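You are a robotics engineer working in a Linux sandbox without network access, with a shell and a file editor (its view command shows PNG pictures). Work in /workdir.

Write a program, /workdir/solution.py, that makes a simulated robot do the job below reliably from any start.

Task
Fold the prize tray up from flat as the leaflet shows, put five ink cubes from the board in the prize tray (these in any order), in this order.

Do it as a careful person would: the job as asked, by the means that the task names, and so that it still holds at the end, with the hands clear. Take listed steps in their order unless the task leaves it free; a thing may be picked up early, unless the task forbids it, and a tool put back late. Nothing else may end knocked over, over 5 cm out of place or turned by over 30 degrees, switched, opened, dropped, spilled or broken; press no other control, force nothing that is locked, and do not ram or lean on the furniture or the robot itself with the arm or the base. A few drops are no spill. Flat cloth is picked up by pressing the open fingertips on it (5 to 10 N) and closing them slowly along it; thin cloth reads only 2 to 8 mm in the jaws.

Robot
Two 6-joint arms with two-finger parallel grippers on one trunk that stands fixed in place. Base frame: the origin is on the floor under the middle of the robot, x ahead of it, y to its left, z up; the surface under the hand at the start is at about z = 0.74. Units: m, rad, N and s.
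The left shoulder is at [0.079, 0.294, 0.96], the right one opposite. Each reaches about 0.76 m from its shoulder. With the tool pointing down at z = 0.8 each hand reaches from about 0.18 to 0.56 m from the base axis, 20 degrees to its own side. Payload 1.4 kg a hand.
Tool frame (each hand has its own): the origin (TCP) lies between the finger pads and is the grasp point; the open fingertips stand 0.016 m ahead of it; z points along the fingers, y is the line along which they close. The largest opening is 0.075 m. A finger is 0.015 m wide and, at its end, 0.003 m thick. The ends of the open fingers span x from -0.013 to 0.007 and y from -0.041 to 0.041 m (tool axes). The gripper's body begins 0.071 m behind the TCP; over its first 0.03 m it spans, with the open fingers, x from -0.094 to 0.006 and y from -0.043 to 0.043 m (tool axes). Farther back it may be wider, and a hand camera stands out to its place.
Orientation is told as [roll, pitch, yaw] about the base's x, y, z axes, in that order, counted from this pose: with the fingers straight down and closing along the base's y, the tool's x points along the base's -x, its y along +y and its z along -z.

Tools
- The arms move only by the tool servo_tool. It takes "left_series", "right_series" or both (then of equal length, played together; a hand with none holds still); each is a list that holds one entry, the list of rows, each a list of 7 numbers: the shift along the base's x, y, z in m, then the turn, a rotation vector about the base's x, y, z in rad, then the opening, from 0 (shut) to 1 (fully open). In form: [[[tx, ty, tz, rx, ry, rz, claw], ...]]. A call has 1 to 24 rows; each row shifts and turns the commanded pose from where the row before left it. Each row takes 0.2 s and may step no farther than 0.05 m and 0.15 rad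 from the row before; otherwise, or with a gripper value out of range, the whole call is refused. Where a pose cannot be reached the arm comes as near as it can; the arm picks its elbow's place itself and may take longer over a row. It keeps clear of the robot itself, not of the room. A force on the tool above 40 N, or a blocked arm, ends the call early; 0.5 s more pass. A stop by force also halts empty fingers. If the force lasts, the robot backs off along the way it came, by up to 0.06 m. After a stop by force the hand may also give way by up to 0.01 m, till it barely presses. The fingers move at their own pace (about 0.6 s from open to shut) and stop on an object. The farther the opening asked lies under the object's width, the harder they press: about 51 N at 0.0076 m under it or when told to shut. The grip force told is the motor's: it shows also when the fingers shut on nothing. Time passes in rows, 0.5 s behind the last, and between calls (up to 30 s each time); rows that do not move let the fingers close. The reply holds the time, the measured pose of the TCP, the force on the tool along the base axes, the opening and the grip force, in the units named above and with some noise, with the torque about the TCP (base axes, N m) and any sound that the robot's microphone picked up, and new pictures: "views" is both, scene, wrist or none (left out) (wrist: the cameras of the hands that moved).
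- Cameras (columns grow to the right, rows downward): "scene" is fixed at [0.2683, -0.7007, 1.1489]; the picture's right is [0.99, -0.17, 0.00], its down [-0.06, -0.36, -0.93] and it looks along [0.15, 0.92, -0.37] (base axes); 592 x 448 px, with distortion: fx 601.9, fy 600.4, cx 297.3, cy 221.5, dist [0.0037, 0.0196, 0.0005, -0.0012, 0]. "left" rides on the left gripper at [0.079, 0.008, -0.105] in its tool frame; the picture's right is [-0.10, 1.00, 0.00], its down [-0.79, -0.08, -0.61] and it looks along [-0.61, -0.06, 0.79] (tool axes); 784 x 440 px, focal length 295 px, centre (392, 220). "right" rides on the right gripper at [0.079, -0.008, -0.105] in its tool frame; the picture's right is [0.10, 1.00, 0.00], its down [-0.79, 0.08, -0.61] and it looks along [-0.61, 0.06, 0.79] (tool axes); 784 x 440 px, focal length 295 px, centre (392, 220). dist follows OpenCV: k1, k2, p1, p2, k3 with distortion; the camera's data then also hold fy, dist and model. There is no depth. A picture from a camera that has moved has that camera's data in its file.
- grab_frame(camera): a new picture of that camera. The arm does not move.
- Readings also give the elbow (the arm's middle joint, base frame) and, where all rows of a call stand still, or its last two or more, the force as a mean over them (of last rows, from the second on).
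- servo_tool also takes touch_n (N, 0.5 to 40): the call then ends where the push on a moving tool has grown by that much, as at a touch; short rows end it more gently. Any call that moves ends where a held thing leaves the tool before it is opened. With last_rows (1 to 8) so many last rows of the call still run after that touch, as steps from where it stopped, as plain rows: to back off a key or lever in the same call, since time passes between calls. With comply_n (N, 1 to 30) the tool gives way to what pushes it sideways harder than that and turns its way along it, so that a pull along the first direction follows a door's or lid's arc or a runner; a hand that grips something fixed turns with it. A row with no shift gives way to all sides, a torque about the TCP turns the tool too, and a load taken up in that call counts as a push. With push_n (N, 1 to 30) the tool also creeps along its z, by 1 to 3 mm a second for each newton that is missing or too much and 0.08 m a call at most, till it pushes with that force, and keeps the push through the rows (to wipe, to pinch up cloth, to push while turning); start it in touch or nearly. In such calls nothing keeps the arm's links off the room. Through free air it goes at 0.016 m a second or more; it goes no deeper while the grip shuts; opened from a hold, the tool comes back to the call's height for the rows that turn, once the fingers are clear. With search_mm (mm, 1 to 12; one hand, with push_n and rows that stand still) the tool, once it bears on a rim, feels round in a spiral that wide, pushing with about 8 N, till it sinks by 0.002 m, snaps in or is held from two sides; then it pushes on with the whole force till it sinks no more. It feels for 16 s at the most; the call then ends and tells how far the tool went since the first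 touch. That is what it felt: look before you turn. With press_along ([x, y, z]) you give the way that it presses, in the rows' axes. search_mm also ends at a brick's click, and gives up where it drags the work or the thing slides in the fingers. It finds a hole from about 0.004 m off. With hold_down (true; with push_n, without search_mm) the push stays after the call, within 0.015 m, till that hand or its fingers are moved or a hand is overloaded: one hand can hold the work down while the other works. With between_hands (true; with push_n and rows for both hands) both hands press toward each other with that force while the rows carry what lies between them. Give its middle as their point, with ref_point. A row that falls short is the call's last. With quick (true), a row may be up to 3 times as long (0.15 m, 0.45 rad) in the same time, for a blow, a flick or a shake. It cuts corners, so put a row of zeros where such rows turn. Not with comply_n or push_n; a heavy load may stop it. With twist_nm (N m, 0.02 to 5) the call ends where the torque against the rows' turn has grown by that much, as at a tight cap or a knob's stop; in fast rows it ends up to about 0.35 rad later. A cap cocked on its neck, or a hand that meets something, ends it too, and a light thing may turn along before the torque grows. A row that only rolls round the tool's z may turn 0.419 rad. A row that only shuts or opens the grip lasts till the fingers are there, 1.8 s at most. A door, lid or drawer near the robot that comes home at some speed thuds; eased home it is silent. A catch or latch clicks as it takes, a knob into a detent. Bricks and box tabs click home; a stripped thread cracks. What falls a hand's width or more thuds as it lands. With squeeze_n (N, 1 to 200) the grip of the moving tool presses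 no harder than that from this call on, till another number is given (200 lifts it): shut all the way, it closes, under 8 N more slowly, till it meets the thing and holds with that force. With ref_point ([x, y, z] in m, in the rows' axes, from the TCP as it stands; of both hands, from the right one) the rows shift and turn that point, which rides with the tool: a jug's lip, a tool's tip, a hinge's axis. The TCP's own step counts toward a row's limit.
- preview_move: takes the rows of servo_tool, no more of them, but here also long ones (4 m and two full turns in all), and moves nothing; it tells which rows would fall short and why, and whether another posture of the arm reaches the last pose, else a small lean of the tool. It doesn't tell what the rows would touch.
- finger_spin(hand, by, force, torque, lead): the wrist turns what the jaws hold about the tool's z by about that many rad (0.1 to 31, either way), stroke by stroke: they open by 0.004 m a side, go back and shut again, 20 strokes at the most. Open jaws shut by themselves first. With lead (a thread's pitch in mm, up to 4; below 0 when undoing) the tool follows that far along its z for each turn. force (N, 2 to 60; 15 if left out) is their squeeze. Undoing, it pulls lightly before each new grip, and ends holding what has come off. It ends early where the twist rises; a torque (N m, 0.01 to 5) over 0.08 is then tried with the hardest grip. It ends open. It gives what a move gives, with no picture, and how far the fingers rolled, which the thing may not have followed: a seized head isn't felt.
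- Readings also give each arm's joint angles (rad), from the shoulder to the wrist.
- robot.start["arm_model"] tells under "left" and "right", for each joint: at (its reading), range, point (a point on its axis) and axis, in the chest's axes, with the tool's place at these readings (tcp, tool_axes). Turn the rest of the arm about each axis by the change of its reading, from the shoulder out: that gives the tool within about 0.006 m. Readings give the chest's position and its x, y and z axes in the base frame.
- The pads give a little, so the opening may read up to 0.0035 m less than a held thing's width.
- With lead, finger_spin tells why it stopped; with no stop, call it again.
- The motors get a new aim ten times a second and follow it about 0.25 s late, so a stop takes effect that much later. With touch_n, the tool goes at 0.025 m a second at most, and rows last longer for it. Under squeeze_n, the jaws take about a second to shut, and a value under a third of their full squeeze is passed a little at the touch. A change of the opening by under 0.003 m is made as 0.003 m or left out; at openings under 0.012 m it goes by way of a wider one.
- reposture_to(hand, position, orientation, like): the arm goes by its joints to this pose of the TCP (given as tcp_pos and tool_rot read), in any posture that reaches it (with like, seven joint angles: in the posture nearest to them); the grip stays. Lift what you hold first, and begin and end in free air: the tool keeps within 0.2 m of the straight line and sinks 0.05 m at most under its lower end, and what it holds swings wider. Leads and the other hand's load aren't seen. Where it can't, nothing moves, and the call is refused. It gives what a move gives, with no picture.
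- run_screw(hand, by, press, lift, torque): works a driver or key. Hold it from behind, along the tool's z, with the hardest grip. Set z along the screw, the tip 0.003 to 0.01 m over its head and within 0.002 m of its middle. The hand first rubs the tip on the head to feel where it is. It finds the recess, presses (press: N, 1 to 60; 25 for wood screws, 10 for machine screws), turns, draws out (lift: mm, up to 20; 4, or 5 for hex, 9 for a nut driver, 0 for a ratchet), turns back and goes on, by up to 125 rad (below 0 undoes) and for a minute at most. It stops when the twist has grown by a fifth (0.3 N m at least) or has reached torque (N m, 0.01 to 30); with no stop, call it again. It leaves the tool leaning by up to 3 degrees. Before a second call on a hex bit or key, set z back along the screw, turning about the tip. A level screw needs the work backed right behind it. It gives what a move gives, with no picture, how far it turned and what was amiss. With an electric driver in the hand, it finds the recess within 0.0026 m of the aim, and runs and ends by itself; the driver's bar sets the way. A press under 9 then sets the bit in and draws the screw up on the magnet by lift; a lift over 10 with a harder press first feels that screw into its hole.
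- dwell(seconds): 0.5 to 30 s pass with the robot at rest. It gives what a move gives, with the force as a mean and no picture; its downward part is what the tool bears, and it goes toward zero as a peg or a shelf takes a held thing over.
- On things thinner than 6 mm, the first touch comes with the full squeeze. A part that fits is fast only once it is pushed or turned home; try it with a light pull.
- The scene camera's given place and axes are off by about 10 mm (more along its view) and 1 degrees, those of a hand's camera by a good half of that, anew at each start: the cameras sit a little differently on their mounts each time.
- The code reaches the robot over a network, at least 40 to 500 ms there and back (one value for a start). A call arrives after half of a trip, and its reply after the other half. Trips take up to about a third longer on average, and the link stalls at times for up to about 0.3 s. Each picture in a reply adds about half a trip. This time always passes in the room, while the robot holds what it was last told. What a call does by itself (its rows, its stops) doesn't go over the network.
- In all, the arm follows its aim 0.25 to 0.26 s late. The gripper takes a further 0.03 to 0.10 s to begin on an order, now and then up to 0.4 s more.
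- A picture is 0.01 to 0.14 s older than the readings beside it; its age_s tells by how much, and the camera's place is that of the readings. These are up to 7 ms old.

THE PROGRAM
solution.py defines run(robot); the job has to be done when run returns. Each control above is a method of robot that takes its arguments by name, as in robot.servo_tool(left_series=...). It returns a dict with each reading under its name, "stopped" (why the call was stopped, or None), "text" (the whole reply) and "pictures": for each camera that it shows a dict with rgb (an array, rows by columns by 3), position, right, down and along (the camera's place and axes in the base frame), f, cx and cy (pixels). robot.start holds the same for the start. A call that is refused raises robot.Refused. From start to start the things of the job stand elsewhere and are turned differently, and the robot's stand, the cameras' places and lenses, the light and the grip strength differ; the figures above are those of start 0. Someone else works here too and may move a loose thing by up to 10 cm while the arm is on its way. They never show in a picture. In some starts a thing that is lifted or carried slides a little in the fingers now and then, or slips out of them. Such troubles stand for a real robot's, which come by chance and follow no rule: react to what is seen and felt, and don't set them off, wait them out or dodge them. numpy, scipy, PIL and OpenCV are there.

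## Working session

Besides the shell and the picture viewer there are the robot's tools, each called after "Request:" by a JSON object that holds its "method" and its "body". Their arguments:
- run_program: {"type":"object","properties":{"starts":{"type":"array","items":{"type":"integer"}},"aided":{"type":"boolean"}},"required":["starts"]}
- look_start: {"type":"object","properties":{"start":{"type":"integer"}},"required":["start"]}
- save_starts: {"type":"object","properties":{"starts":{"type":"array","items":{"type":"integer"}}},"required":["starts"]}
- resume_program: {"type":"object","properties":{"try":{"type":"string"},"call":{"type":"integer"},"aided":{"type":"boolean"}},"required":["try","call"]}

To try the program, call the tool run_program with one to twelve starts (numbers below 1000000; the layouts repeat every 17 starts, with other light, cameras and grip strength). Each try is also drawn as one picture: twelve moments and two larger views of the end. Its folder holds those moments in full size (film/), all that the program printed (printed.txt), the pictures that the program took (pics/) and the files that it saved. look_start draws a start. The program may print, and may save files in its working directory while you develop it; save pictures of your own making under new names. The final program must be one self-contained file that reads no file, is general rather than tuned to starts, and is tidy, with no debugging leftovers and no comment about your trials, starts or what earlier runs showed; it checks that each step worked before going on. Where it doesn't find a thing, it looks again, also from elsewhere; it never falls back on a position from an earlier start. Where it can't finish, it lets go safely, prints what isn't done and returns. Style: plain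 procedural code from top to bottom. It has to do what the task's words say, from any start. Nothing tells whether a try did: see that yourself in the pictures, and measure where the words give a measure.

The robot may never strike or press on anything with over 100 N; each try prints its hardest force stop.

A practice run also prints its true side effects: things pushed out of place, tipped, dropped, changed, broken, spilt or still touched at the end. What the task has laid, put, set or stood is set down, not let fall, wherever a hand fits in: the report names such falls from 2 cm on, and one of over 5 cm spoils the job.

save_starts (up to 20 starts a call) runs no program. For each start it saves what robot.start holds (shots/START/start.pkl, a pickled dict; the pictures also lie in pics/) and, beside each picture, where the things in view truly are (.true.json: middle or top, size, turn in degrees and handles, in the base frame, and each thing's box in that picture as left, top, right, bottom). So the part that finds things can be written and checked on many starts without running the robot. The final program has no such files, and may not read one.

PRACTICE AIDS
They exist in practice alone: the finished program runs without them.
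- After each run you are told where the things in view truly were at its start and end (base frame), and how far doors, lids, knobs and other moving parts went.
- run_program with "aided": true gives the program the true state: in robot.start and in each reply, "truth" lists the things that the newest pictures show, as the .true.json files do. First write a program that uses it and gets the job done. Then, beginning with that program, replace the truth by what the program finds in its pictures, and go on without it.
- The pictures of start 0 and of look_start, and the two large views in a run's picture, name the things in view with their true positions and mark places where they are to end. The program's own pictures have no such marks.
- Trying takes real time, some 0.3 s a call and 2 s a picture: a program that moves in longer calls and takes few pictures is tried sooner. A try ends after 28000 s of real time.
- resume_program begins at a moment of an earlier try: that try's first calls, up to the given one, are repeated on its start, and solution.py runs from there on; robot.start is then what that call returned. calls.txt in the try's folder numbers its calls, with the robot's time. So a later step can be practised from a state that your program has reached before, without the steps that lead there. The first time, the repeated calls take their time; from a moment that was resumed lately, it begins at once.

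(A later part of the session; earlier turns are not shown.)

```bash
cd /workdir; cat d_fold.py
```

```text
# ---------------------------------------------------------------- moving the tray

def awkwardness(tray, centres, end):
    """How badly each place suits the tray, with the given end to the left and still to be folded."""
    near = 0.075 if min(tray['wall'].values()) > 60 else 0.118
    back = 0.12 if tray['end'][-end][0] > 60 else 0.2
    needs = np.array([(-0.06, -back, 4), (0, -back, 4), (0.06, -back, 4), (0.125, -0.1, 2), (0.125, 0.1, 2), (-near, -0.05, 1),
                      (-near, 0.05, 1), (-0.045, 0.15, 0.5), (0.045, 0.15, 0.5), (0, 0.2, 0.1)])
    lack = np.maximum(0, 0.008 - room_at(tray, centres[:, None, :2] + needs[:, :2]))
    x, y = centres[:, 0], centres[:, 1]
    return lack @ needs[:, 2] + 0.15 * np.abs(x - 0.385) + np.maximum(0, 0.35 - x) + 0.08 * np.abs(y - 0.15)


def best_place(tray, end):
    """The best place for the tray, and how much worse its present one is."""
    centres = plane(np.arange(0.34, 0.47, 0.005), np.arange(-0.05, 0.35, 0.005), TABLE['c'][2]).reshape(-1, 3)
    cost = awkwardness(tray, centres, end)
    return centres[np.argmin(cost)], awkwardness(tray, tray['c'][None], end)[0] - cost.min()


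def drag(hand, tray, goal):
    """Draw the flat blank toward a place with the fingertips pressed lightly on it."""
    shift = tray['T'].T @ (goal - tray['c'])
    along = shift / np.linalg.norm(shift)
    spot = 0.04 * along + CARD * UP
    R = leaning(tray['T'].T @ X, 12) @ tray['T'].T @ DOWN
    if travel(hand, spot + 0.06 * UP, R, 0.05, views='wrist') and still_there(hand, tray) and place(hand, spot + 0.006 * UP, R):
        glide(hand, [(spot,), (None, None, None, -5 * UP), (None, None, None, 3 * along - 5 * UP), (spot + shift + 0.012 * along,), ()],
              step=0.008, tag='dragged')
        glide(hand, [(pose(hand)[0], None, None, 0 * UP), (pose(hand)[0] + 0.06 * UP,)], tag='drag off')


def carry(hand, tray, goal, turn):
    """Take the tray by a long wall, slide it to a place and turn it there as far as the wrist allows."""
    shift = tray['T'].T @ (goal - tray['c'])
    stages = [(0 * X, 0), (shift / 2, 0), (shift, 0)] + [(shift, a) for a in np.linspace(0, turn, int(abs(turn) / 10) + 2)[1:]]
    ways = []
    for side, along, s in itertools.product([side for side in (-1, 1) if tray['wall'][side] > 60], (0, -0.05, 0.05), (1, -1)):
        wall = tray['wall'][side]
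        R = leaning(side * X, 4 if along else wall - 90) @ facing(s * Y)
        way, worst = [], 0.3
        for offset, angle in stages:
            stage = offset + yawed(angle) @ wall_point(side, wall, 0.02, along), yawed(angle) @ R
            spare = min(margin(hand, *stage), margin(hand, stage[0] + 0.055 * UP, stage[1]))
            if spare < 0.08:
                break
            way, worst = way + [stage], min(worst, spare)
        ways.append((len(way) + worst - 5 * abs(along), way))
    way = max(ways, key=lambda option: option[0])[1]
    if len(way) < 2:
        raise ValueError('no long wall of the tray is within reach')
    p, R = way[0]
    if not (travel(hand, p - 0.055 * R[:, 2], R, 0.03, views='wrist', squeeze_n=200) and still_there(hand, tray) and place(hand, p, R)):
        return
    if glide(hand, [(None, None, 0.0), (), ()], squeeze_n=30, tag='wall gripped') and hand['width'] < 0.006:
        glide(hand, [(point + 0.004 * UP, axes) for point, axes in way] + [way[-1], ()], step=0.015, tag='carried %d' % len(way))
    p, R = pose(hand)
    glide(hand, [(None, None, 0.03), (), (), (p - 0.05 * R[:, 2],)], mode='free', squeeze_n=200, tag='let go')
    if len(way) > 2:
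        expect_move(tray, way[0], (p, R))


def expect_move(tray, before, after):
    """Take the tray to have gone along with the hand, until the next look."""
    turn = yawed(heading((after[1] @ before[1].T)[:, 0]))
    shift = (after[0] - turn @ before[0]) * [1, 1, 0]
    tray.update(c=tray['c'] + tray['T'] @ shift, T=tray['T'] @ turn)


def settle(hand, tray, end):
    """Bring the tray to a good place with the given end to the left. True if it had to be moved."""
    for moves in range(7):
        turn = (90 - heading(end * tray['T'][:, 1]) + 240) % 360 - 240  # a half turn swings that end past the robot's side
        goal, gain = best_place(tray, end)
        if abs(turn) < 15 and gain < (0.015 if moves in (1, 2) else 0.03):
            return moves > 0
        say('-- settle', goal, gain, turn)  # DEV
        carry(hand, tray, goal, turn)
        look(hand, tray, 0 * X, Y)
    raise ValueError('the tray does not let itself be moved')


# ---------------------------------------------------------------- folding with one hand
# One finger pins the card to the table while the other bends a flap. A 'pinch' holds the pinned spot,
# the direction 'out' from there to the other finger, and the tool's upright axes.

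# Ways to catch the edge of a flap that lies flat, tried in turn: twist, press, steps of (roll, squeeze).
CATCHES = [((12, 4), 19, [(-2, 13)]),
           ((12, 4), 20, [(-2, 14), (-5, 4), (-0.5, 4), (-0.5, 11)]),
           ((0, 0), 18, [(-2.5, 15)]),
           ((12, 2), 18, [(-3.5, 14), (-6, 4), (-2, 4), (-1.5, 9)])]


def pin_tip(pinch, width):
    return TIP - np.sign(pinch['upright'][:, 1] @ pinch['out']) * width / 2 * Y


def pinch_pose(pinch, roll, width):
    """Place and axes of the tool when it is rolled about the pinning fingertip, which lifts the other one."""
    R = leaning(pinch['out'], roll) @ pinch['upright']
    return pinch['spot'] + 0.003 * max(0, sin(roll)) * UP - R @ pin_tip(pinch, width), R


def note_spot(hand, pinch):
    pinch['spot'] = np.r_[pose(hand, pin_tip(pinch, hand['width']))[0][:2], CARD]


def plan_pinch(hand, hinge, out, inset, most, aside=0.0, twist=(0, 0)):
    """The pinch, inset from a hinge, in the posture that can roll farthest; 'top' tells how far, up to 'most'.

    A twist (pitch, yaw) stands each finger on one corner and lets that corner of the free finger lead.
    """
    options = []
    for k, flip in ((1, 1), (-1, 1), (1, -1), (-1, -1)):
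        along = k * np.cross(UP, out)
        turn = yawed(-k * flip * twist[1]) @ about(out, np.radians(k * flip * twist[0]))
        pinch = dict(spot=hinge - inset * out - aside * along + CARD * UP, out=yawed(-k * flip * twist[1]) @ out,
                     upright=turn @ facing(along), hinge=hinge, top=-1)
        p, R = pinch_pose(pinch, -4, OPEN)
        if margin(hand, p + 0.06 * UP, R, TCP) > 0.07:
            for roll in np.linspace(0, most, 10):
                if margin(hand, *pinch_pose(pinch, roll, 0.065), TCP) < 0.07:
                    break
                pinch['top'] = roll
        options.append((pinch['top'] + 3 * flip - 2 * np.linalg.norm(rotation_vector(pinch['upright'] @ pose(hand)[1].T)), pinch))
    return max(options, key=lambda option: option[0])[1]


def land(hand, tray, pinch, roll, press, width=OPEN):
    p, R = pinch_pose(pinch, roll, width)
    done = (travel(hand, p + 0.06 * UP, R, width, TCP, views='wrist', squeeze_n=200) and still_there(hand, tray)
            and place(hand, p + 0.006 * UP, R, width, TCP) and glide(hand, [(p,), (None, None, None, -press * UP)], TCP, step=0.005))
    note_spot(hand, pinch)
    return done


def leave(hand, pinch, width=OPEN):
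    """Let the flap spring back while the card is still pinned, then lift off."""
    if hand['push'][2] > -1:
        return glide(hand, [(None, None, width), (), (pose(hand)[0] + 0.03 * UP,)], mode='free', squeeze_n=200)
    roll = np.degrees(rotation_vector(pose(hand)[1] @ pinch['upright'].T) @ np.cross(pinch['out'], UP))
    hand['opening'] = hand['width']
    note_spot(hand, pinch)
    way = [(*pinch_pose(pinch, roll, w), w, -8 * UP) for w in np.linspace(hand['width'], width, int(abs(width - hand['width']) / 0.01) + 2)]
    return glide(hand, way + [(), (way[-1][0] + 0.05 * UP, None, None, 0 * UP)], TCP, squeeze_n=200)


def lift_flap(hand, tray, hinge, out, length, rest, deepest, most, aside=0.0):
    """Catch a low flap's edge on the free finger's pad and roll the hand, which bends the flap some way up."""
    tray['tries'] += 1
    twist, press, steps = CATCHES[tray['tries'] % len(CATCHES)] if rest < 4 else ((0, 0), 16, [(-1.5, 15)])
    reach, height = (length, 0) if rest < 4 else (length * cos(rest), length * sin(rest))
    pinch = plan_pinch(hand, hinge, out, min(deepest, 0.0675 - reach), most, aside, twist)
    if land(hand, tray, pinch, steps[0][0], press):
        width = (hinge - pinch['spot']) @ pinch['out'] + reach
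        for roll, squeeze in steps:
            hand['opening'] = max(width - 0.014, reach - 0.004)
            if not glide(hand, [pinch_pose(pinch, roll, width), ()] + [()] * (len(steps) == 1), TCP, squeeze_n=squeeze):
                break
            if roll == steps[0][0]:
                note_spot(hand, pinch)
            width = hand['width']
        else:
            DEV['lift'] = 'LIFT v%d rest %.1f %s x%.0f w%.1f g%.0f' % (tray['tries'] % len(CATCHES), rest, 'end' if aside else 'wall', (tray['T'] @ out)[0], width * 1000, hand['reply']['left_grip_force'])  # DEV
            note_spot(hand, pinch)
            angles = np.arange(heading([reach, height]), 125)
            ahead, above = width - reach + length * cos(angles), length * sin(angles)
            span = np.hypot(ahead, above)
            rolls = np.degrees(np.arctan2(above, ahead) - np.arcsin(np.minimum(1, height / span)))
            widths = np.sqrt(np.maximum(0, span ** 2 - height ** 2))
            top = min(pinch['top'], np.interp(60, angles - rolls, rolls))
            hand['opening'] = np.interp(top, rolls, widths) - 0.012
            glide(hand, [pinch_pose(pinch, roll, np.interp(roll, rolls, widths)) for roll in np.linspace(0, top, int(top / 7) + 2)[1:]], TCP, turn=0.14, tag=DEV['lift'] + ' rolled %d' % top)
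    leave(hand, pinch)


def fold_wall(hand, tray, side, peak, radius):
    """Close the jaws on a steep long wall, so that the free fingertip bends it past square to the peak angle."""
    pinch = wall_pinch(hand, side, tray['wall'][side])
    if land(hand, tray, pinch, 3, 20):
        inset = (pinch['hinge'] - pinch['spot']) @ pinch['out']
        way = [(*pinch_pose(pinch, 5, 0.068), 0.068)]
        for angle in np.arange(peak, 79, -12)[::-1]:
            roll = min(pinch['top'], heading([inset + radius * cos(angle) + CARD * sin(angle), radius * sin(angle) - CARD * cos(angle)]))
            width = min(0.066, (inset * sin(angle) + CARD) / sin(angle - roll))
            way.append((*pinch_pose(pinch, roll, width), width))
        if peak > 150:  # rolling back presses the wall farther down
            way.append(pinch_pose(pinch, 14, width))
        glide(hand, way + [()], TCP, squeeze_n=25, turn=0.07, tag='folded %d in%.0f' % (peak, inset * 1000))
    leave(hand, pinch)


def wall_pinch(hand, side, rest):
    return plan_pinch(hand, side * WALL_HINGE * X, side * X, min(0.046, 0.0675 - WALL * cos(rest)), 36)


def bend_wall(hand, tray, side):
    """One stroke that brings a long wall nearer to upright."""
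    rest = tray['wall'][side]
    if rest < 45:
        lift_flap(hand, tray, side * WALL_HINGE * X, side * X, WALL, rest, 0.046, 36)
    elif rest < 65:
        fold_wall(hand, tray, side, 142, 0.026)
    else:
        fold_wall(hand, tray, side, 158, 0.031)
    look(hand, tray, side * WALL_HINGE * X, side * X)


def ear_way(hand, tray, side, end, peak):
    """The way on which the shut fingertips sweep an ear round to the peak angle; None if it is out of reach."""
    wall, start = tray['wall'][side], tray['ear'][side, end] - 28
    angles = np.r_[np.linspace(start, peak, int((peak - start) / 14) + 2), peak]
    pushes = [-side * cos(angle) * X - end * sin(angle) * Y for angle in angles]
    points = [wall_point(side, wall, 0.013, end * (EAR_HINGE + 0.036), angle) - 0.006 * push for angle, push in zip(angles, pushes)]
    for lean, yaw in ((12, 0), (12, -20), (12, 20), (0, 0), (0, -25), (0, 25), (22, -20), (22, 20)):
        R = leaning(-end * Y, lean) @ yawed(yaw) @ facing(end * Y)
        if all(margin(hand, point + up * UP, R) > 0.08 for point, up in ((points[0], 0.07), (points[0], 0), (points[-1], 0.07))):
            return [(point, R, 0.0, 0.7 * push) for point, push in zip(points, pushes)]
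    return None


def bend_ear(hand, tray, side, end, peak):
    way = ear_way(hand, tray, side, end, peak)
    if not way:
        raise ValueError('an ear is out of reach')
    p, R = way[0][:2]
    if travel(hand, p + 0.05 * UP, R, 0.0, squeeze_n=200) and place(hand, p + 0.04 * UP, R) and glide(hand, [(p,), ()], step=0.012, touch_n=12, tag='ear down'):
        glide(hand, way[1:], step=0.012, tag='ear swept %d' % peak)
        glide(hand, [(way[-4][0] + 0.02 * UP, None, None, 0 * UP), (way[-5][0] + 0.06 * UP,)], step=0.015)
    else:
        glide(hand, [(pose(hand)[0] + 0.06 * UP,)], mode='free')


def sweep_inner_wall(hand, tray, end):
    """Bring the shut fingertips, leaning outward, under the inner wall's raised edge and sweep it past square."""
    out, rest = end * Y, tray['end'][end][1]
    crease = (END_HINGE + OUTER + TOP) * out + CARD / 2 * UP
    R = leaning(-out, 33) @ upright_for(hand, crease, Y)
    way = []
    for angle in np.linspace(rest, 102, int((102 - rest) / 9) + 2):
        along, across = cos(angle) * out + sin(angle) * UP, sin(angle) * out - cos(angle) * UP
        tip = crease + (INNER * along - 0.001 * out - 0.008 * UP if angle < 57 else 0.035 * along + 0.003 * across)
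        way.append((np.r_[tip[:2], max(0.004, tip[2])], R, 0.0, -min(4.5, 1.8 / sin(angle)) * out))
    start = way[0][0] + 0.016 * out
    if travel(hand, start + 0.03 * UP, R, 0.0, squeeze_n=200) and place(hand, start + 0.004 * UP, R) and place(hand, start, R, tag='start'):
        glide(hand, [way[0][:1]] + way + [()], step=0.008, tag='swept')
    glide(hand, [(way[-1][0] + 0.03 * out, R, None, 0 * UP), (way[-1][0] + 0.05 * out + 0.04 * UP,)], step=0.015)


def crease_top(hand, tray, end):
    """Press the inner wall flat on the free pad and roll, which breaks the second crease of the narrow top."""
    pinch = plan_pinch(hand, end * END_HINGE * Y, end * Y, -0.028, 16, 0.012)
    if land(hand, tray, pinch, 1, 25, 0.06):
        flush = 0.0505 - (pinch['spot'] - pinch['hinge']) @ pinch['out']
        if glide(hand, [(*pinch_pose(pinch, 1, w), w) for w in np.linspace(0.06, flush + 0.004, 5)[1:]] + [()], TCP, squeeze_n=16, tag='near'):
            hand['opening'] = 0.003
            for roll, less in ((1, 0), (9, 0.004), (15, 0.007)):
                if not glide(hand, [pinch_pose(pinch, roll, flush - less), ()], TCP, tag='top %d' % roll):
                    break
    leave(hand, pinch)


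# ---------------------------------------------------------------- closing an end with both hands

def hold_floor(hand, tray, end):
    """Set the shut fingertips on the floor near the other end, leaning away from the end that is being closed."""
    for lean in (26, 32, 38):
        along = 0.076 - WALL * sin(lean) / cos(lean) if is_closed(tray, -end) else 0.066
        spot = -along * end * Y + CARD * UP
        R = leaning(yawed(-25) @ (end * Y), lean) @ facing(end * X)
        if min(margin(hand, spot, R), margin(hand, spot - 0.07 * R[:, 2], R)) > 0.15:
            return (travel(hand, spot - 0.07 * R[:, 2], R, 0.0, views='wrist', squeeze_n=200) and still_there(hand, tray)
                    and place(hand, spot + 0.007 * UP, R) and glide(hand, [(spot,), (None, None, None, -15 * UP)], step=0.005, tag='hold %d' % lean))
    raise ValueError('the right hand cannot reach the tray')


def keep_pressing(hand):
    """Renew the holding hand's push, which a stop of the other hand ends."""
    reply = hand['robot'].servo_tool(**{hand['name'] + '_series': [[[0] * 7] * 2]}, push_n=16, press_along=[0, 0, -1], hold_down=True)
    take_readings(hand, reply)
    log(hand, reply, 'press' * (abs(reply['right_wrist_force'][2] - 18) > 6), TIP, hand['aim'])  # DEV


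def release_floor(hand):
    p, R = pose(hand)
    forget_command(hand)
    glide(hand, [(p + 0.03 * UP,), (p + 0.04 * UP - 0.05 * R[:, 2],)], step=0.015)
    park(hand)


def erect(hand, tray, end):
    """Grip the inner wall and pull the outer wall up by it."""
    upright = upright_for(hand, end * END_HINGE * Y + 0.03 * UP, Y)

    def grip(outer, curl):
        return end_point(end, outer, curl, 0.0, OUTER + TOP + 0.022), leaning(end * Y, np.clip(outer + curl - 90, -20, 20)) @ upright

    p, R = grip(*tray['end'][end])
    if not (travel(hand, p - 0.05 * R[:, 2], R, 0.03, height=0.11, squeeze_n=200) and place(hand, p, R, tag='start')
            and glide(hand, [(None, None, 0.0), ()], squeeze_n=30, tag='gripped')):
        return
    for outer, top, total in ((30, 62, 102), (55, 80, 105), (70, 90, 108), (80, 95, 110), (45, 75, 110)):
        s, h = np.array([[cos(a), sin(a)] for a in (outer, top, total)]).T @ [OUTER, TOP, 0.022]
        stage = np.array([0, end * (END_HINGE + s), h + CARD / 2]), leaning(end * Y, total - 90) @ upright
        if not glide(hand, [stage, ()], step=0.005, mode='follow' if outer != 45 else 'free', tag='raised %d' % outer):
            break
    p, R = pose(hand)
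    glide(hand, [(None, None, 0.05), (), (), (p - 0.03 * R[:, 2],), (p + 0.06 * UP, upright)], mode='free', squeeze_n=200, tag='away')


def tuck(hand, tray, end):
    """One finger pushes the outer wall upright while the other rolls the inner wall over the ears and down inside them."""
    upright = upright_for(hand, end * END_HINGE * Y + 0.03 * UP, Y)
    pinch = dict(out=-end * Y, upright=upright)

    def outer_tip(outside, height, lean, width):
        R = leaning(-end * Y, lean) @ upright
        return np.array([0, end * (END_HINGE + outside / 1000), height / 1000]) - R @ pin_tip(pinch, width / 1000), R, width / 1000

    if not (travel(hand, *outer_tip(75, 75, 30, 32), TCP, height=0.11, squeeze_n=200) and place(hand, *outer_tip(70, 34, 30, 32), TCP, tag='start')):
        return False
    for stage in ((42, 34, 30, 32), (24, 35, 30, 32), (10, 35, 28, 32), (7, 33, 10, 30), (6, 26, 0, 24), (4, 20, 0, 15)):
        goal = outer_tip(*stage)
        if not glide(hand, [goal, ()], TCP, step=0.006, mode='follow', squeeze_n=20, tag='tuck %d %d' % stage[:2]):
            return False
        if pose(hand, TCP)[0][2] > goal[0][2] + 0.012:  # the inner wall rests on the ears
            return False
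    return True


def latch(hand, end):
    """Squeeze the double wall lightly and slide down it until both tabs have clicked into the floor."""
    upright = upright_for(hand, end * END_HINGE * Y + 0.03 * UP, Y)
    heard = hand['clicks']
    for squeeze in (9, 7, 11, 9):
        spot = end * (END_HINGE - 0.003) * Y
        place(hand, spot + 0.034 * UP, upright, 0.013, squeeze_n=200, tag='up')
        glide(hand, [(spot + 0.03 * UP, None, 0.0), (), (), ()], squeeze_n=squeeze, tag='shut %d' % squeeze)
        if not 0.004 < hand['width'] < 0.012:
            return False
        for height, press in ((0.024, 1.4), (0.012, 1.7)):
            glide(hand, [(spot + height * UP, None, None, -press * squeeze * UP), ()], tag='slid')
        glide(hand, [(None, None, 0.013, 0 * UP), ()], squeeze_n=200)
        if hand['clicks'] >= heard + 2:
            return True
    return False


def close_end(hand, tray, end):
    """Push the end wall upright, roll the inner wall over and latch it."""
    heard = hand['clicks']
    if tuck(hand, tray, end):
        latch(hand, end)
    say('clicks', hand['clicks'] - heard)  # DEV
    hand['opening'] = hand['width']
    p = pose(hand)[0]
    glide(hand, [(p, None, 0.035, 0 * UP), (), (p * [1, 1, 0] + 0.09 * UP,)], squeeze_n=200, tag='away')


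# ---------------------------------------------------------------- the leaflet's steps

def left_end(tray):
    return 1 if tray['T'][1, 1] > 0 else -1


def raise_long_walls(hand, tray):
    end = left_end(tray)
    for extra in (0, 0, 0.015, 0.03, 0.04):
        ease = {side: min(wall_pinch(hand, side, rest)['top'] for rest in (0, 60)) - 0.1 * side * end for side in (-1, 1)}
        if max(ease.values()) > 27:
            break
        say('-- drag', ease, best_place(tray, end))  # DEV
        drag(hand, tray, best_place(tray, end)[0] - extra * X)
        look(hand, tray, 0 * X, Y)
    for side in sorted(ease, key=ease.get, reverse=True):
        folds = 0
        for _ in range(50):
            if tray['wall'][side] >= 85 or (folds >= 3 and tray['wall'][side] >= 76):
                break
            if tray['wall'][-side] > 60:
                settle(hand, tray, end)
            folds += tray['wall'][side] > 60
            bend_wall(hand, tray, side)
        if tray['wall'][side] < 70:
            raise ValueError('a long wall does not stay up')


def is_closed(tray, end):
    return tray['end'][end][0] > 80  # an end wall that isn't latched springs back


def work_on_end(hand, holder, tray, end):
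    """Stroke by stroke: ears in, inner wall and top creased, end wall up, inner wall over and latched."""
    counts = collections.Counter()
    while not is_closed(tray, end) and counts['all'] < 50 and counts['tuck'] < 3:
        keep_pressing(holder)
        outer, curl = tray['end'][end]
        side = min((-1, 1), key=lambda side: tray['ear'][side, end])
        if outer < 15 and curl < 25 and tray['ear'][side, end] < 72:
            stroke = side
            bend_ear(hand, tray, side, end, min(160, 149 + 5 * counts[side]))
        elif outer < 26 and curl < 15:
            stroke = 'lift'
            lift_flap(hand, tray, end * (END_HINGE + OUTER + TOP / 2) * Y, end * Y, INNER + TOP / 2, curl, 0.013, 28, 0.012)
        elif outer < 26 and curl < 42:
            stroke = 'sweep'
            sweep_inner_wall(hand, tray, end)
        elif outer < 26 and curl < 78 and counts['crease'] < 3 and not counts['erect']:
            stroke = 'crease'
            crease_top(hand, tray, end)
        elif outer < 26:
            stroke = 'erect'
            erect(hand, tray, end)
        else:
            stroke = 'tuck'
            save_state('tuck%d_%d' % (end, DEV['n']), hand, holder, tray)  # DEV
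            close_end(hand, tray, end)
        counts.update([stroke, 'all'])
        look(hand, tray, end * 0.12 * Y, end * Y, [end])


def fold_end(left, right, tray, end):
    """Turn the tray so that an end lies to the left, and close that end while the right hand holds the floor."""
    for _ in range(5):
        settle(left, tray, end)
        for side in (-1, 1):
            if tray['wall'][side] < 70 and not is_closed(tray, -end):
                bend_wall(left, tray, side)
        look(left, tray, end * 0.12 * Y, end * Y, [end])
        travel(left, end * 0.17 * Y + 0.12 * UP, upright_for(left, end * 0.12 * Y, Y), OPEN)
        if hold_floor(right, tray, end):
            save_state('held%d_%d' % (end, DEV['n']), left, right, tray)  # DEV
            work_on_end(left, right, tray, end)
        release_floor(right)
        if is_closed(tray, end):
            return
        if DEV.get('once'): raise ValueError('not latched')  # DEV
    raise ValueError('an end wall does not latch')


def fold_tray(left, right, tray):
    raise_long_walls(left, tray)
    save_state('walls', left, right, tray)  # DEV
    end = left_end(tray)
    fold_end(left, right, tray, end)
    save_state('end1', left, right, tray)  # DEV
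    fold_end(left, right, tray, -end)
    save_state('end2', left, right, tray)  # DEV
```

```bash
cd /workdir; cat c_see.py dev.py x2.py mk.sh f.sh res.sh ed.py
```

```text
# ---------------------------------------------------------------- pictures

def project(view, points):
    """Pixels of points that are given in the view's frame."""
    local = (points - view['eye']) @ view['axes']
    return local[..., :2] / np.maximum(local[..., 2:], 1e-3) * view['f'] + view['centre']


def sample(image, pixels):
    """The image's values at the pixels; zero outside it."""
    grid = pixels.astype(np.float32).reshape(-1, pixels.shape[-2], 2)
    return cv2.remap(image, grid, None, cv2.INTER_LINEAR).reshape(pixels.shape[:-1] + image.shape[2:])


def shifted(view, x):
    return dict(view, eye=view['eye'] + x[:3], axes=rotation(x[3:]) @ view['axes'])


def seen_from(view, c, T):
    """The view in the frame that has origin c and axes T in the view's present frame."""
    return dict(view, eye=T.T @ (view['eye'] - c), axes=T.T @ view['axes'])


def normals(view, points, directions):
    """Pixels of points on lines, and unit vectors across the lines' images."""
    pixels = project(view, points)
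    along = project(view, points + directions * 1e-4) - pixels
    return pixels, along[..., ::-1] * [1, -1] / (np.linalg.norm(along, axis=-1, keepdims=True) + 1e-12)


def find_edges(image, pixels, across, reach):
    """Where, within reach across each pixel, the image rises most steeply, and by how much."""
    steps = np.arange(-reach - 2, reach + 2.01, 0.5)
    profile = sample(image, pixels[:, None] + steps[None, :, None] * across[:, None])
    rise, steps = profile[:, 4:] - profile[:, :-4], steps[2:-2]
    k = np.argmax(rise[:, 1:-1] * (1 - 0.3 * (steps[1:-1] / (reach + 1)) ** 2), 1) + 1
    a, b, c = (rise[np.arange(len(k)), k + i] for i in (-1, 0, 1))
    offset = steps[k] + 0.5 * np.clip(0.5 * (a - c) / np.minimum(a - 2 * b + c, -1e-6), -1, 1)
    return pixels + offset[:, None] * across, b


def find_mount(hand, picture):
    """Place and axes of a hand's camera in the tool frame, from the outline of the fingers."""
    s = hand['sign']
    axes = np.array([[-0.0976 * s, 0.9952, 0], [-0.7871, -0.0772 * s, -0.612], [-0.609, -0.0597 * s, 0.7909]]).T
    view = dict(eye=np.array([0.079, 0.008 * s, -0.105]), axes=nearest_rotation(axes), f=picture['f'],
                centre=np.array([picture['cx'], picture['cy']]) - 0.5)
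    points, directions = [], []
    for s in (-1, 1):
        corners = (FINGER + Y * hand['width'] / 2) * [1, s, 1]
        for a, b, n in zip(corners[:-1], corners[1:], (12, 3, 2, 6, 12)):
            trim = 0.2 if n < 7 else 0.05
            points += [a + (b - a) * (trim + (1 - 2 * trim) * (i + 0.5) / n) for i in range(n)]
            directions += [(b - a) * s] * n
    points, directions = np.array(points), np.array(directions)
    image = np.log(cv2.GaussianBlur(picture['rgb'].max(2).astype(np.float32), (0, 0), 0.7) + 15)
    x = np.zeros(6)
    for reach in (28, 15, 8, 5, 3, 2, 2):
        pixels, across = normals(shifted(view, x), points, directions)
        edges, rise = find_edges(image, pixels, across, reach)
        x = solve(lambda x: 2 * ((project(shifted(view, x), points) - edges) * across).sum(1)[rise > 0.2],
                  x, np.zeros(6), np.array([0.0045] * 3 + [0.006] * 3), max(1, reach / 2))[0]
    return shifted(view, x)


def take_view(hand):
    """The picture in the hand's last reply, or else a new one, with the camera's pose in the hand's frame."""
    if hand['name'] not in hand['reply'].get('pictures', {}):
        hand['reply'] = hand['robot'].grab_frame(camera=hand['name'])
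        log(hand, hand['reply'], '', TIP, None)  # DEV
    rgb = cv2.GaussianBlur(hand['reply']['pictures'][hand['name']]['rgb'].astype(np.float32), (0, 0), 0.7)
    clear = np.zeros(rgb.shape[:2], np.float32)
    clear[3:-3, 3:-3] = 1
    body = np.array([[x, y, z] for x in (-0.096, 0.012) for y in (-0.068, 0.068) for z in (-0.066, -0.075)])
    finger = np.vstack([FINGER, [[-0.096, 0, -0.07], [-0.05, 0.012, -0.04], [-0.096, 0.02, -0.07], [0.008, 0, -0.06], [0.01, 0.024, -0.06]]])
    for part in [body] + [(finger + Y * hand['width'] / 2) * [1, s, 1] for s in (-1, 1)]:
        hull = cv2.convexHull(project(hand['mount'], part).round().astype(np.int32))
        cv2.fillConvexPoly(clear, hull, 0)
        cv2.polylines(clear, [hull], True, 0, 9)
    p, R = pose(hand, hand['mount']['eye'])
    red, green, blue = np.moveaxis(rgb, 2, 0)
    view = dict(hand['mount'], eye=p, axes=R @ hand['mount']['axes'], q=hand['q'].copy(), rgb=rgb, clear=clear,
                teal=(np.minimum(green, 1.1 * blue) - red) / (green + red + 20))
    keep(hand, view)  # DEV
    return view


def plane(xs, ys, z):
    """A level grid of points; rows go along x, columns along y."""
    return np.stack(np.broadcast_arrays(xs[:, None], ys[None, :], z), -1)


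# ---------------------------------------------------------------- finding the blank, and learning the arms' errors from it

def search_blank(view, reach, yaws):
    """Best fit of the flat blank near the origin of the view's frame: share of it that is seen, centre, axes."""
    cell, half = 0.004, 52
    steps = np.arange(-reach - half * cell, reach + half * cell, cell)
    pixels = project(view, plane(steps, steps, 0.0))
    evidence = (np.where(sample(view['teal'], pixels) > 0.16, 1, -1) * sample(view['clear'], pixels)).astype(np.float32)
    best = (-1, None, None)
    for yaw in yaws:
        shape = np.zeros((2 * half + 1,) * 2, np.uint8)
        corners = OUTLINE @ yawed(yaw)[:2, :2].T / cell + half
        cv2.fillPoly(shape, [(corners[:, ::-1] * 16).round().astype(np.int32)], 1, shift=4)
        kernel = 2 * shape.astype(np.float32) - cv2.dilate(shape, np.ones((9, 9), np.uint8))
        score = cv2.matchTemplate(evidence, kernel, cv2.TM_CCORR) / np.abs(kernel).sum()
        i, j = np.unravel_index(np.argmax(score), score.shape)
        if score[i, j] > best[0]:
            best = score[i, j], np.array([steps[i + half], steps[j + half], 0]), yawed(yaw)
    return best


def fit_blank(view):
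    """The camera's pose over the flat blank, refined on its outline, with its covariance; None if too little fits."""
    corners = np.c_[np.vstack([OUTLINE, OUTLINE[:1]]), np.full(len(OUTLINE) + 1, 0.0015)]
    points, directions = points_along(corners[::-1], 0.004, 0.001)
    x = np.zeros(6)
    for reach in (14, 8, 5, 3, 2, 2):
        pixels, across = normals(shifted(view, x), points, directions)
        edges, rise = find_edges(view['teal'], pixels, across, reach)
        inside, outside = (sample(view['teal'], edges + k * across) for k in (3, -3))
        good = (rise > 0.07) & (inside > 0.15) & (outside < 0.13) & (sample(view['clear'], edges) > 0.99)
        x, misfits, covariance = solve(lambda x: 2 * ((project(shifted(view, x), points) - edges) * across).sum(1)[good],
                                       x, np.zeros(6), np.array([0.03] * 3 + [0.1] * 3), max(1, reach / 2))
    if np.sum(np.abs(misfits) < 2) < 70:
        return None
    return dict(shifted(view, x), covariance=covariance + np.diag([0.0006] * 3 + [0.003] * 3) ** 2)


def learn_errors(hand, tray, views, tray_spread):
    """Fit the arm's errors and the blank's place to the camera poses that were seen. Gives the rms misfit."""
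    weights = [np.linalg.inv(np.linalg.cholesky(view['covariance'])) for view in views]

    def frame(x):
        return dict(c=tray['c'] + [x[-3], x[-2], 0], T=about(UP, x[-1]) @ tray['T'])

    def misfit(x):
        poses = [true_chain(hand, view['q'], x[:-3], frame(x))[:2] for view in views]
        return np.concatenate([weight @ np.r_[p + R @ hand['mount']['eye'] - view['eye'],
                                              rotation_vector(R @ hand['mount']['axes'] @ view['axes'].T)]
                               for (p, R), view, weight in zip(poses, views, weights)])

    x, misfits, _ = solve(misfit, np.r_[hand['errors'], 0, 0, 0], np.r_[ERROR_MEAN, 0, 0, 0],
                          np.r_[ERROR_SPREAD, np.array([1, 1, 5]) * tray_spread], 2.5)
    hand['errors'] = x[:-3]
    tray.update(frame(x))
    return np.sqrt(np.mean(misfits ** 2))


def find_blank(hand, tray):
    """Look for the flat blank, from where the hand is and then from elsewhere."""
    hand['frame'] = dict(TABLE, c=TABLE['c'] + 0.42 * X + 0.1 * Y)
    for spot in (None, (-0.02, 0.1), (0.03, 0.0), (-0.02, 0.25), (-0.06, -0.1), (-0.1, 0.1)):
        if spot:
            R = leaning(X, 10) @ DOWN
            travel(hand, within_reach(hand, np.r_[spot, 0.22], R), R, OPEN, views='wrist')
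        share, c, T = search_blank(take_view(hand), 0.4, range(-90, 90, 4))
        say('find', share, c, heading(T[:, 0]))  # DEV
        if share > 0.55:
            tray.update(c=hand['frame']['c'] + c, T=T)
            return True
    return False


def sight_blank(hand, tray, stands, tray_spread):
    """Look at the blank from several stands (x, y, height, yaw, pitch, roll). Gives the views, or none if they disagree."""
    views, misfit = [], np.inf
    hand['errors'] = ERROR_MEAN.copy()
    for x, y, height, yaw, pitch, roll in stands:
        hand['frame'] = TABLE
        R = yawed(yaw) @ leaning(X, pitch) @ leaning(Y, roll) @ DOWN
        p = within_reach(hand, np.r_[tray['c'][:2] + [x, y], height], R)
        if p is None or not travel(hand, p, R, 0.0, views='wrist'):
            continue
        hand['frame'] = tray
        view = take_view(hand)
        view = fit_blank(seen_from(view, *search_blank(view, 0.12, range(-21, 22, 3))[1:]))
        if view:
            views.append(view)
            misfit = learn_errors(hand, tray, views, tray_spread)
        say('sight', hand['name'], len(views), '%.2f' % misfit)  # DEV
    return views if len(views) >= 4 and misfit < 2 else []


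def learn_print(tray, views):
    """Note the card's colour and the print on the tray's floor, by which the tray is followed from here on."""
    pixels = [project(view, plane(np.arange(-58, 59) / 1000, np.arange(-86, 87) / 1000, CARD)) for view in views]
    clear = np.array([sample(view['clear'], at) for view, at in zip(views, pixels)]) > 0.99
    teal = np.array([sample(view['teal'], at) for view, at in zip(views, pixels)])
    tray['teal'] = np.median(teal[clear])
    tray['print'] = ((strokes(teal, 15) * clear).sum(0) / np.maximum(clear.sum(0), 1)).astype(np.float32)


def strokes(teal, size):
    """Thin pale lines on teal."""
    if teal.ndim > 2:
        return np.array([strokes(layer, size) for layer in teal])
    return cv2.morphologyEx(teal, cv2.MORPH_BLACKHAT, np.ones((size, size), np.uint8))


def learn_table(tray, views):
    """Map how far each place lies inside the free part of the table; below zero off it or under another thing."""
    grid = plane(np.arange(0.1, 0.8, 0.005), np.arange(-0.4, 0.7, 0.005), TABLE['c'][2])
    local = (grid - tray['c']) @ tray['T']
    beyond = np.array([[-cv2.pointPolygonTest(OUTLINE.astype(np.float32), (float(x), float(y)), True) for x, y, _ in row] for row in local])
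    votes = np.zeros(beyond.shape)
    for view in views:
        pixels = project(view, local)
        seen = sample(view['clear'], pixels) > 0.99
        shade = np.log(sample(view['rgb'], pixels) + 10)
        shade -= np.median(shade[seen & (beyond > 0.005) & (beyond < 0.025)], 0)
        alike = (np.ptp(shade, axis=2) < 0.085) & (shade[..., 1] > -0.7) & (shade[..., 1] < 0.35)
        votes += seen * np.where(alike, 1, -1) / np.linalg.norm(local - view['eye'], axis=2) ** 2
    free = cv2.morphologyEx(((votes > 0) | (beyond < 0.002)).astype(np.uint8), cv2.MORPH_CLOSE, np.ones((3, 3), np.uint8))
    labels = cv2.connectedComponents(cv2.morphologyEx(free, cv2.MORPH_OPEN, np.ones((9, 9), np.uint8)))[1]
    free = (labels == labels.flat[np.argmin(beyond)]).astype(np.uint8)
    tray['room'] = 0.005 * (cv2.distanceTransform(free, cv2.DIST_L2, 3) - cv2.distanceTransform(1 - free, cv2.DIST_L2, 3))


def room_at(tray, points):
    return sample(tray['room'], (points[..., 1::-1] - [-0.4, 0.1]) / 0.005)


def survey(left, right):
    """Find the flat blank and learn both arms' errors, the print and the free table from it."""
    tray = dict(wall={-1: 0, 1: 0}, ear={(side, end): 0 for side in (-1, 1) for end in (-1, 1)}, end={-1: (0, 0), 1: (0, 0)}, tries=0)
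    park(right)
    for _ in range(3):
        if not find_blank(left, tray):
            continue
        views = sight_blank(left, tray, [(0, 0, 0.17, 0, -5, 0), (-0.03, 0, 0.07, 0, 10, 20), (-0.03, 0.02, 0.07, -30, 0, -25),
                                         (0, 0.06, 0.07, -90, 0, 0), (-0.02, 0.11, 0.06, -90, 25, 20), (0.02, -0.03, 0.07, -80, -15, -25),
                                         (-0.02, -0.04, 0.07, 60, 0, 0), (-0.06, 0, 0.15, -20, -10, 0)], 0.1)
        park(left)
        if not views:
            continue
        learn_print(tray, views)
        learn_table(tray, views)
        views = sight_blank(right, tray, [(-0.04, -0.12, 0.12, 45, 10, 0), (-0.03, -0.09, 0.07, 90, 25, 0), (-0.06, -0.1, 0.07, 10, 10, 30),
                                          (-0.02, -0.11, 0.07, 70, 10, -20), (-0.04, -0.04, 0.07, 60, 30, 0), (-0.05, -0.2, 0.1, 0, 0, 0),
                                          (0, -0.22, 0.09, 90, 25, 15)], 1e-5)
        park(right)
        if views:
            left['frame'] = right['frame'] = tray
            return tray
    return None


# ---------------------------------------------------------------- following the tray and its flaps

def match_print(view, tray, cell, reach, yaws):
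    """Best fit of the floor's print near the origin of the view's frame: likeness (0 to 1), shift, turn."""
    half, slack = int(0.105 / cell), int(reach / cell)
    steps = np.arange(-half - slack, half + slack + 1) * cell
    pixels = project(view, plane(steps, steps, CARD))
    clear = (sample(view['clear'], pixels) > 0.99).astype(np.float32)
    teal = sample(cv2.GaussianBlur(view['teal'], (0, 0), 500 * cell), pixels)
    seen = strokes(np.where(clear > 0, teal, 0).astype(np.float32), int(0.015 / cell) | 1) * clear
    known = cv2.GaussianBlur(tray['print'], (0, 0), 400 * cell)
    grid = plane(steps[slack:-slack], steps[slack:-slack], 0.0)
    scores = []
    for yaw in yaws:
        at = (grid @ yawed(yaw))[..., 1::-1] * 1000 + [86, 58]
        inside = sample(np.ones_like(known), at)
        pattern = sample(known, at) - inside * known.mean()
        power = np.maximum(cv2.matchTemplate(seen ** 2, inside, cv2.TM_CCORR), 0.3 * np.sum(pattern ** 2))
        scores.append(cv2.matchTemplate(seen, pattern, cv2.TM_CCORR) / np.sqrt(power * np.sum(pattern ** 2)))
    scores = np.pad(scores, 1, mode='reflect')
    peak = np.array(np.unravel_index(np.argmax(scores[1:-1, 1:-1, 1:-1]), np.array(scores.shape) - 2)) + 1
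    top = scores[tuple(peak)]
    low, high = (np.array([scores[tuple(peak + s * step)] for step in np.eye(3, dtype=int)]) for s in (-1, 1))
    k, i, j = peak - 1 + 0.5 * (low - high) / np.minimum(low - 2 * top + high, -1e-9)
    return top, np.array([i - slack, j - slack, 0]) * cell, yawed(np.interp(k, np.arange(len(yaws)), yaws))


def track(hand, tray, yaws=range(-40, 41, 4)):
    """Set the tray's place by the hand's picture. Gives the view in the tray's new frame, or None if it isn't found."""
    view = take_view(hand)
    _, shift, turn = match_print(view, tray, 0.003, 0.15, yaws)
    likeness, more, further = match_print(seen_from(view, shift, turn), tray, 0.001, 0.005, np.arange(-4, 4.1, 1))
    shift, turn = shift + turn @ more, turn @ further
    DEV['track'] = '%.2f %s %.1f' % (likeness, (shift[:2] * 1000).round(), heading(turn[:, 0]))  # DEV
    if likeness < 0.35:
        say('lost', DEV['n'], DEV['track'])  # DEV
        return None
    tray.update(c=tray['c'] + tray['T'] @ shift, T=tray['T'] @ turn)
    return dict(seen_from(view, shift, turn), moved=np.linalg.norm(shift) + 0.1 * np.linalg.norm(rotation_vector(turn)))


def wall_point(side, wall, up, along, ear=0.0):
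    """A point of a long wall or its ear that lies so far from the wall's hinge and along it when flat."""
    beyond = np.maximum(0, np.abs(along) - EAR_HINGE)
    inward = beyond * sin(ear)
    return np.stack(np.broadcast_arrays(side * (WALL_HINGE + up * cos(wall) - inward * sin(wall)),
                                        along - np.sign(along) * beyond * (1 - cos(ear)),
                                        CARD / 2 + up * sin(wall) + inward * cos(wall)), -1)


def end_point(end, outer, curl, across, length):
    """A point of an end flap that lies so far from its hinge when flat; curl is the bend from outer to inner wall."""
    angles = outer, outer + np.maximum(0, 0.72 * (curl - 50)), outer + curl
    parts = np.minimum(length, OUTER), np.clip(length - OUTER, 0, TOP), np.maximum(0, length - OUTER - TOP)
    return np.stack(np.broadcast_arrays(across, end * (END_HINGE + sum(part * cos(a) for part, a in zip(parts, angles))),
                                        CARD / 2 + sum(part * sin(a) for part, a in zip(parts, angles))), -1)


def evidence(views, tray, shape, edges, faces):
    """For each guess of a flap's shape: how many of its edge points show an edge, less its face points that aren't teal."""
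    points, directions = (np.vstack(parts) for parts in zip(*(points_along(np.array(edge) / 1000, 0.005) for edge in edges)))
    on_edge, ahead, on_face = (shape(*flat.T) for flat in (points, points + 0.001 * directions, np.array(faces) / 1000))
    total = 0
    for view in views:
        teal = np.clip(view['teal'] / tray['teal'], 0.2, 0.9)
        pixels, across = normals(view, on_edge, ahead - on_edge)
        step = np.abs(sample(teal, pixels + 1.5 * across) - sample(teal, pixels - 1.5 * across))
        total = total + np.sum((np.minimum(step / 0.35, 1) - 0.25) * sample(view['clear'], pixels), -1)
        pixels = project(view, on_face)
        total = total - np.sum((sample(teal, pixels) < 0.45) * sample(view['clear'], pixels), -1)
    return total


def measure_flaps(views, tray, ends):
    """Set the angles of the long walls, and of the ears and end flaps at the given ends."""
    for side in (-1, 1):
        angles = np.arange(-2, 112.0)
        score = evidence(views, tray, lambda up, along: wall_point(side, angles[:, None], up, along),
                         [[(44, -92), (44, 92)]], [(36, along) for along in range(-85, 86, 10)])
        for end in (-1, 1):
            score = score + evidence(views, tray, lambda up, along: wall_point(side, angles[:, None], up, end * along, tray['ear'][side, end]),
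                                     [[(42.4, 96), (40, 128), (26.7, 153.3), (5, 153.3)]], [(30, 110), (28, 130), (15, 145)]) * (tray['ear'][side, end] < 8)
        tray['wall'][side] = wall = angles[np.argmax(score)]
        for end in ends if wall > 60 else ():
            angles = np.arange(-6, 150.0)
            score = evidence(views, tray, lambda up, along: wall_point(side, wall, up, end * along, angles[:, None]),
                             [[(42.4, 96), (40, 128), (26.7, 153.3), (5, 153.3)]], [(30, 110), (28, 130), (15, 145)])
            tray['ear'][side, end] = angles[np.argmax(score)]
    for end in ends:
        outer, curl = (grid.reshape(-1, 1) for grid in np.meshgrid(np.arange(-2, 100.0, 2), np.arange(-4, 196.0, 2)))
        score = evidence(views, tray, lambda across, length: end_point(end, outer, curl, across, length),
                         [[(-64, 2), (-64, 44)], [(64, 2), (64, 44)], [(-61, 49), (-58, 91.7), (58, 91.7), (61, 49)]],
                         [(across, length) for across in (-50, -25, 0, 25, 50) for length in (20, 38, 56, 70, 85)])
        tray['end'][end] = outer[np.argmax(score), 0], curl[np.argmax(score), 0]


def find_again(hand, tray):
    """Look for the tray from higher up and from several sides."""
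    hand['frame'] = TABLE
    for offset in (0 * X, 0.1 * Y, -0.1 * Y, 0.08 * X, -0.08 * X):
        hand['frame'] = TABLE
        travel(hand, within_reach(hand, np.r_[tray['c'][:2], 0.2] + offset, DOWN), DOWN, OPEN, views='wrist', squeeze_n=200)
        hand['frame'] = tray
        if track(hand, tray, range(-180, 180, 4)):
            return
    raise ValueError('the tray is not to be seen')


def look(hand, tray, focus, out, ends=()):
    """Look down on a part of the tray from two stands, and measure the tray's place and its flaps."""
    views = []
    for _ in range(6):
        R = upright_for(hand, focus + 0.1 * UP, out)
        k = 1 - 2 * len(views)
        stand = within_reach(hand, focus + k * (0.045 * out + 0.02 * R[:, 0]) + 0.12 * UP, R)
        if stand is None:
            out = np.cross(UP, out)
            continue
        travel(hand, stand, R, OPEN, views='wrist', squeeze_n=200)
        DEV['focus'] = focus, out, ends, len(views)  # DEV
        view = track(hand, tray)
        DEV['focus'] = None  # DEV
        if not view:
            find_again(hand, tray)
        views = views + [view] if view and view['moved'] < 0.03 else []
        if len(views) == 2:
            measure_flaps(views, tray, ends)
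            compare(tray, ends)  # DEV
            return
    raise ValueError('the tray does not come into clear view')


def still_there(hand, tray):
    """Refine the tray's place from the picture that the hand took on arriving above it. False if it was moved."""
    view = track(hand, tray)
    return not view or view['moved'] < 0.012


import pickle, os, time
DEV = dict(n=0, truth=[], known={}, tray=None, t0=time.time(), pics=0)
def say(*a):
    open('out.txt', 'a').write(' '.join(str(np.round(x, 3)) if isinstance(x, (np.ndarray, float, np.floating)) else str(x) for x in a) + '\n')
def tr():
    T = {t['name']: t for t in DEV['truth']}
    s = ''
    if 'prize tray' in T: s += '%d,%d,%d ' % (*[round(1000 * v) for v in T['prize tray']['centre'][:2]], T['prize tray']['yaw']) + ('t%s ' % T['prize tray']['tilt'] if T['prize tray']['tilt'] else '')
    for k, t in sorted(DEV['known'].items()):
        if 'now' in t and abs(t['now']) > 2.5: s += ''.join(w[0] for w in k.split()[2:]) + (':%.0f ' if k in T else ':(%.0f) ') % t['now']
    return s
def log(hand, reply, tag, at, qgoal):
    DEV['n'] += 1
    if 'truth' in reply: DEV['truth'] = reply['truth']; DEV['known'].update({t['name']: t for t in reply['truth']})
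    if qgoal is None: return
    p, R = pose(hand, at); g, Rg = true_chain(hand, qgoal)[:2]; g = g + Rg @ at
    f = lambda v: ','.join('%.0f' % x for x in v)
    extra = [l for l in reply['text'].split('\n') if 'out of reach' in l or 'heard' in l]
    if tag or extra or reply['stopped']:
        say(DEV['n'], tag, hand['name'][0], 'at', f(p * 1000), 'e', f((p - g) * 1000), 'F', f(hand['frame']['T'].T @ reply[hand['name'] + '_wrist_force']), 'w%.1f' % (hand['width'] * 1000), ('STOP ' + reply['stopped'][:70]) if reply['stopped'] else '', *[e[:200] for e in extra], '|', tr())
def plain(t): return {k: v for k, v in t.items() if k not in ('robot', 'reply', 'frame')} if isinstance(t, dict) else t
def keep(hand, view):
    os.makedirs('k', exist_ok=True)
    cv2.imwrite('k/%04d.jpg' % DEV['n'], hand['reply']['pictures'][hand['name']]['rgb'][..., ::-1], [cv2.IMWRITE_JPEG_QUALITY, 97, cv2.IMWRITE_JPEG_SAMPLING_FACTOR, cv2.IMWRITE_JPEG_SAMPLING_FACTOR_444])
    pickle.dump(dict(hand=plain(hand), frame={k: v for k, v in hand['frame'].items() if k not in ('print', 'room')}, truth=hand['reply'].get('truth'), known=DEV['known'], focus=DEV.get('focus')), open('k/%04d.pkl' % DEV['n'], 'wb'))
def save_state(name, *things):
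    pickle.dump((DEV['n'], DEV['known'], [plain(t) for t in things]), open(name + '.pkl', 'wb')); say('STATE', name, 'call', DEV['n'], 'real %d' % (time.time() - DEV['t0']), 'cpu %d' % time.process_time())
def resume(robot, path, n=None):
    DEV['n'], DEV['known'], (L, R, tray) = pickle.load(open(path, 'rb'))
    DEV['n'] = n or DEV['n']
    DEV['truth'] = robot.start.get('truth', []); DEV['known'].update({t['name']: t for t in DEV['truth']})
    for h in (L, R):
        h.update(robot=robot, frame=tray); take_readings(h, robot.start); h['reply'] = dict(robot.start, pictures={})
        if n: forget_command(h)
    return L, R, tray
def crash():
    import traceback
    say('CRASH', traceback.format_exc()[-900:])
cv2.setNumThreads(1)
AIDED = True
def compare(tray, ends):
    K = DEV['known']
    if 'prize tray' not in K: return say(DEV['n'], '==', seen_text(tray))
    f = 1 if yawed(K['prize tray']['yaw'] - 90)[:, 1] @ tray['T'][:, 1] > 0 else -1
    a = lambda n: K.get('prize tray ' + n, {}).get('now', 0.0)
    S, N = {-f: 'back', f: 'front'}, {-f: 'left', f: 'right'}
    true = dict(wall={s: a(S[s] + ' wall') for s in S}, ear={(s, e): a('%s %s ear' % (N[e], S[s])) for s in S for e in N},
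                end={e: (a(N[e] + ' outer wall'), a(N[e] + ' wall top') + a(N[e] + ' inner wall')) for e in N})
    bad = [abs(true['wall'][s] - tray['wall'][s]) for s in S] + [abs(true['ear'][s, e] - tray['ear'][s, e]) for s in S for e in ends] + [abs(x - y) for e in ends for x, y in zip(true['end'][e], tray['end'][e])]
    say(DEV['n'], '==', tr(), *(['SEEN', seen_text(tray)] if max(bad) > 7 else []))
    if AIDED: tray.update(true)
def seen_text(tray):
    return 'w %d %d' % (tray['wall'][-1], tray['wall'][1]) + ''.join(' [%+d: e %d %d o %d c %d]' % (e, tray['ear'][-1, e], tray['ear'][1, e], *tray['end'][e]) for e in (-1, 1))
def run(robot):
    try:
        DEV['once'] = True
        L, R = make_hand(robot, 'left'), make_hand(robot, 'right')
        tray = survey(L, R)
        save_state('cal', L, R, tray)
        fold_tray(L, R, tray)
    except Exception: crash()
#!/bin/bash
cd /workdir; cat a_base.py b_arm.py c_see.py $(ls d_*.py e_*.py 2>/dev/null) dev.py "$@" > solution.py; python3 -m py_compile solution.py
#!/bin/bash
# f.sh run from_call to_call [exclude]
cd /workdir; awk -v a=$2 -v b=$3 '$1 ~ /^[0-9]+$/ {n=$1} n>=a && n<=b' runs/$1/out.txt | grep -v "^ \|^CRASH\|^$\|ear down\| up \| start ${4:+\|$4}" | sed -E 's/STOP stopped in row ([0-9]+) \((left|right) hand\): (.{22}).*\|/STOP\1 \3 |/; s/ l at / /; s/\(([0-9-]+)\)/\1/g; s/ ([lr])be:90 [lr]fe:90 [lr]iw:[0-9]+ [lr]ow:89 [lr]wt:[0-9]+/ \1OK/; s/  +/ /g' | cut -c1-${W:-165}
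#!/bin/bash
# res.sh pattern [width] : grep the newest batch
cd /workdir; b=$(ls runs | sort | tail -1 | cut -d_ -f1); for d in $(ls -d runs/${b}_* | sort -t t -k3 -n); do echo "## $d"; grep -E "$1" $d/out.txt | cut -c1-${2:-170} | tail -${3:-200}; done
import re
def load(f):
    global s,fn; fn=f; s=open(f).read()
def sub(name,new):
    global s
    m=re.search(r'^def %s\(.*?(?=^\n\n(def |# |[A-Z_]+ =)|\Z)'%name,s,re.S|re.M)
    assert m,name
    s=s[:m.start()]+new.lstrip('\n')+s[m.end():]
    s=re.sub(r'\n{4,}','\n\n\n',s)
def rep(a,b):
    global s
    assert s.count(a)==1,(s.count(a),a)
    s=s.replace(a,b)
def save(): open(fn,'w').write(s)
```

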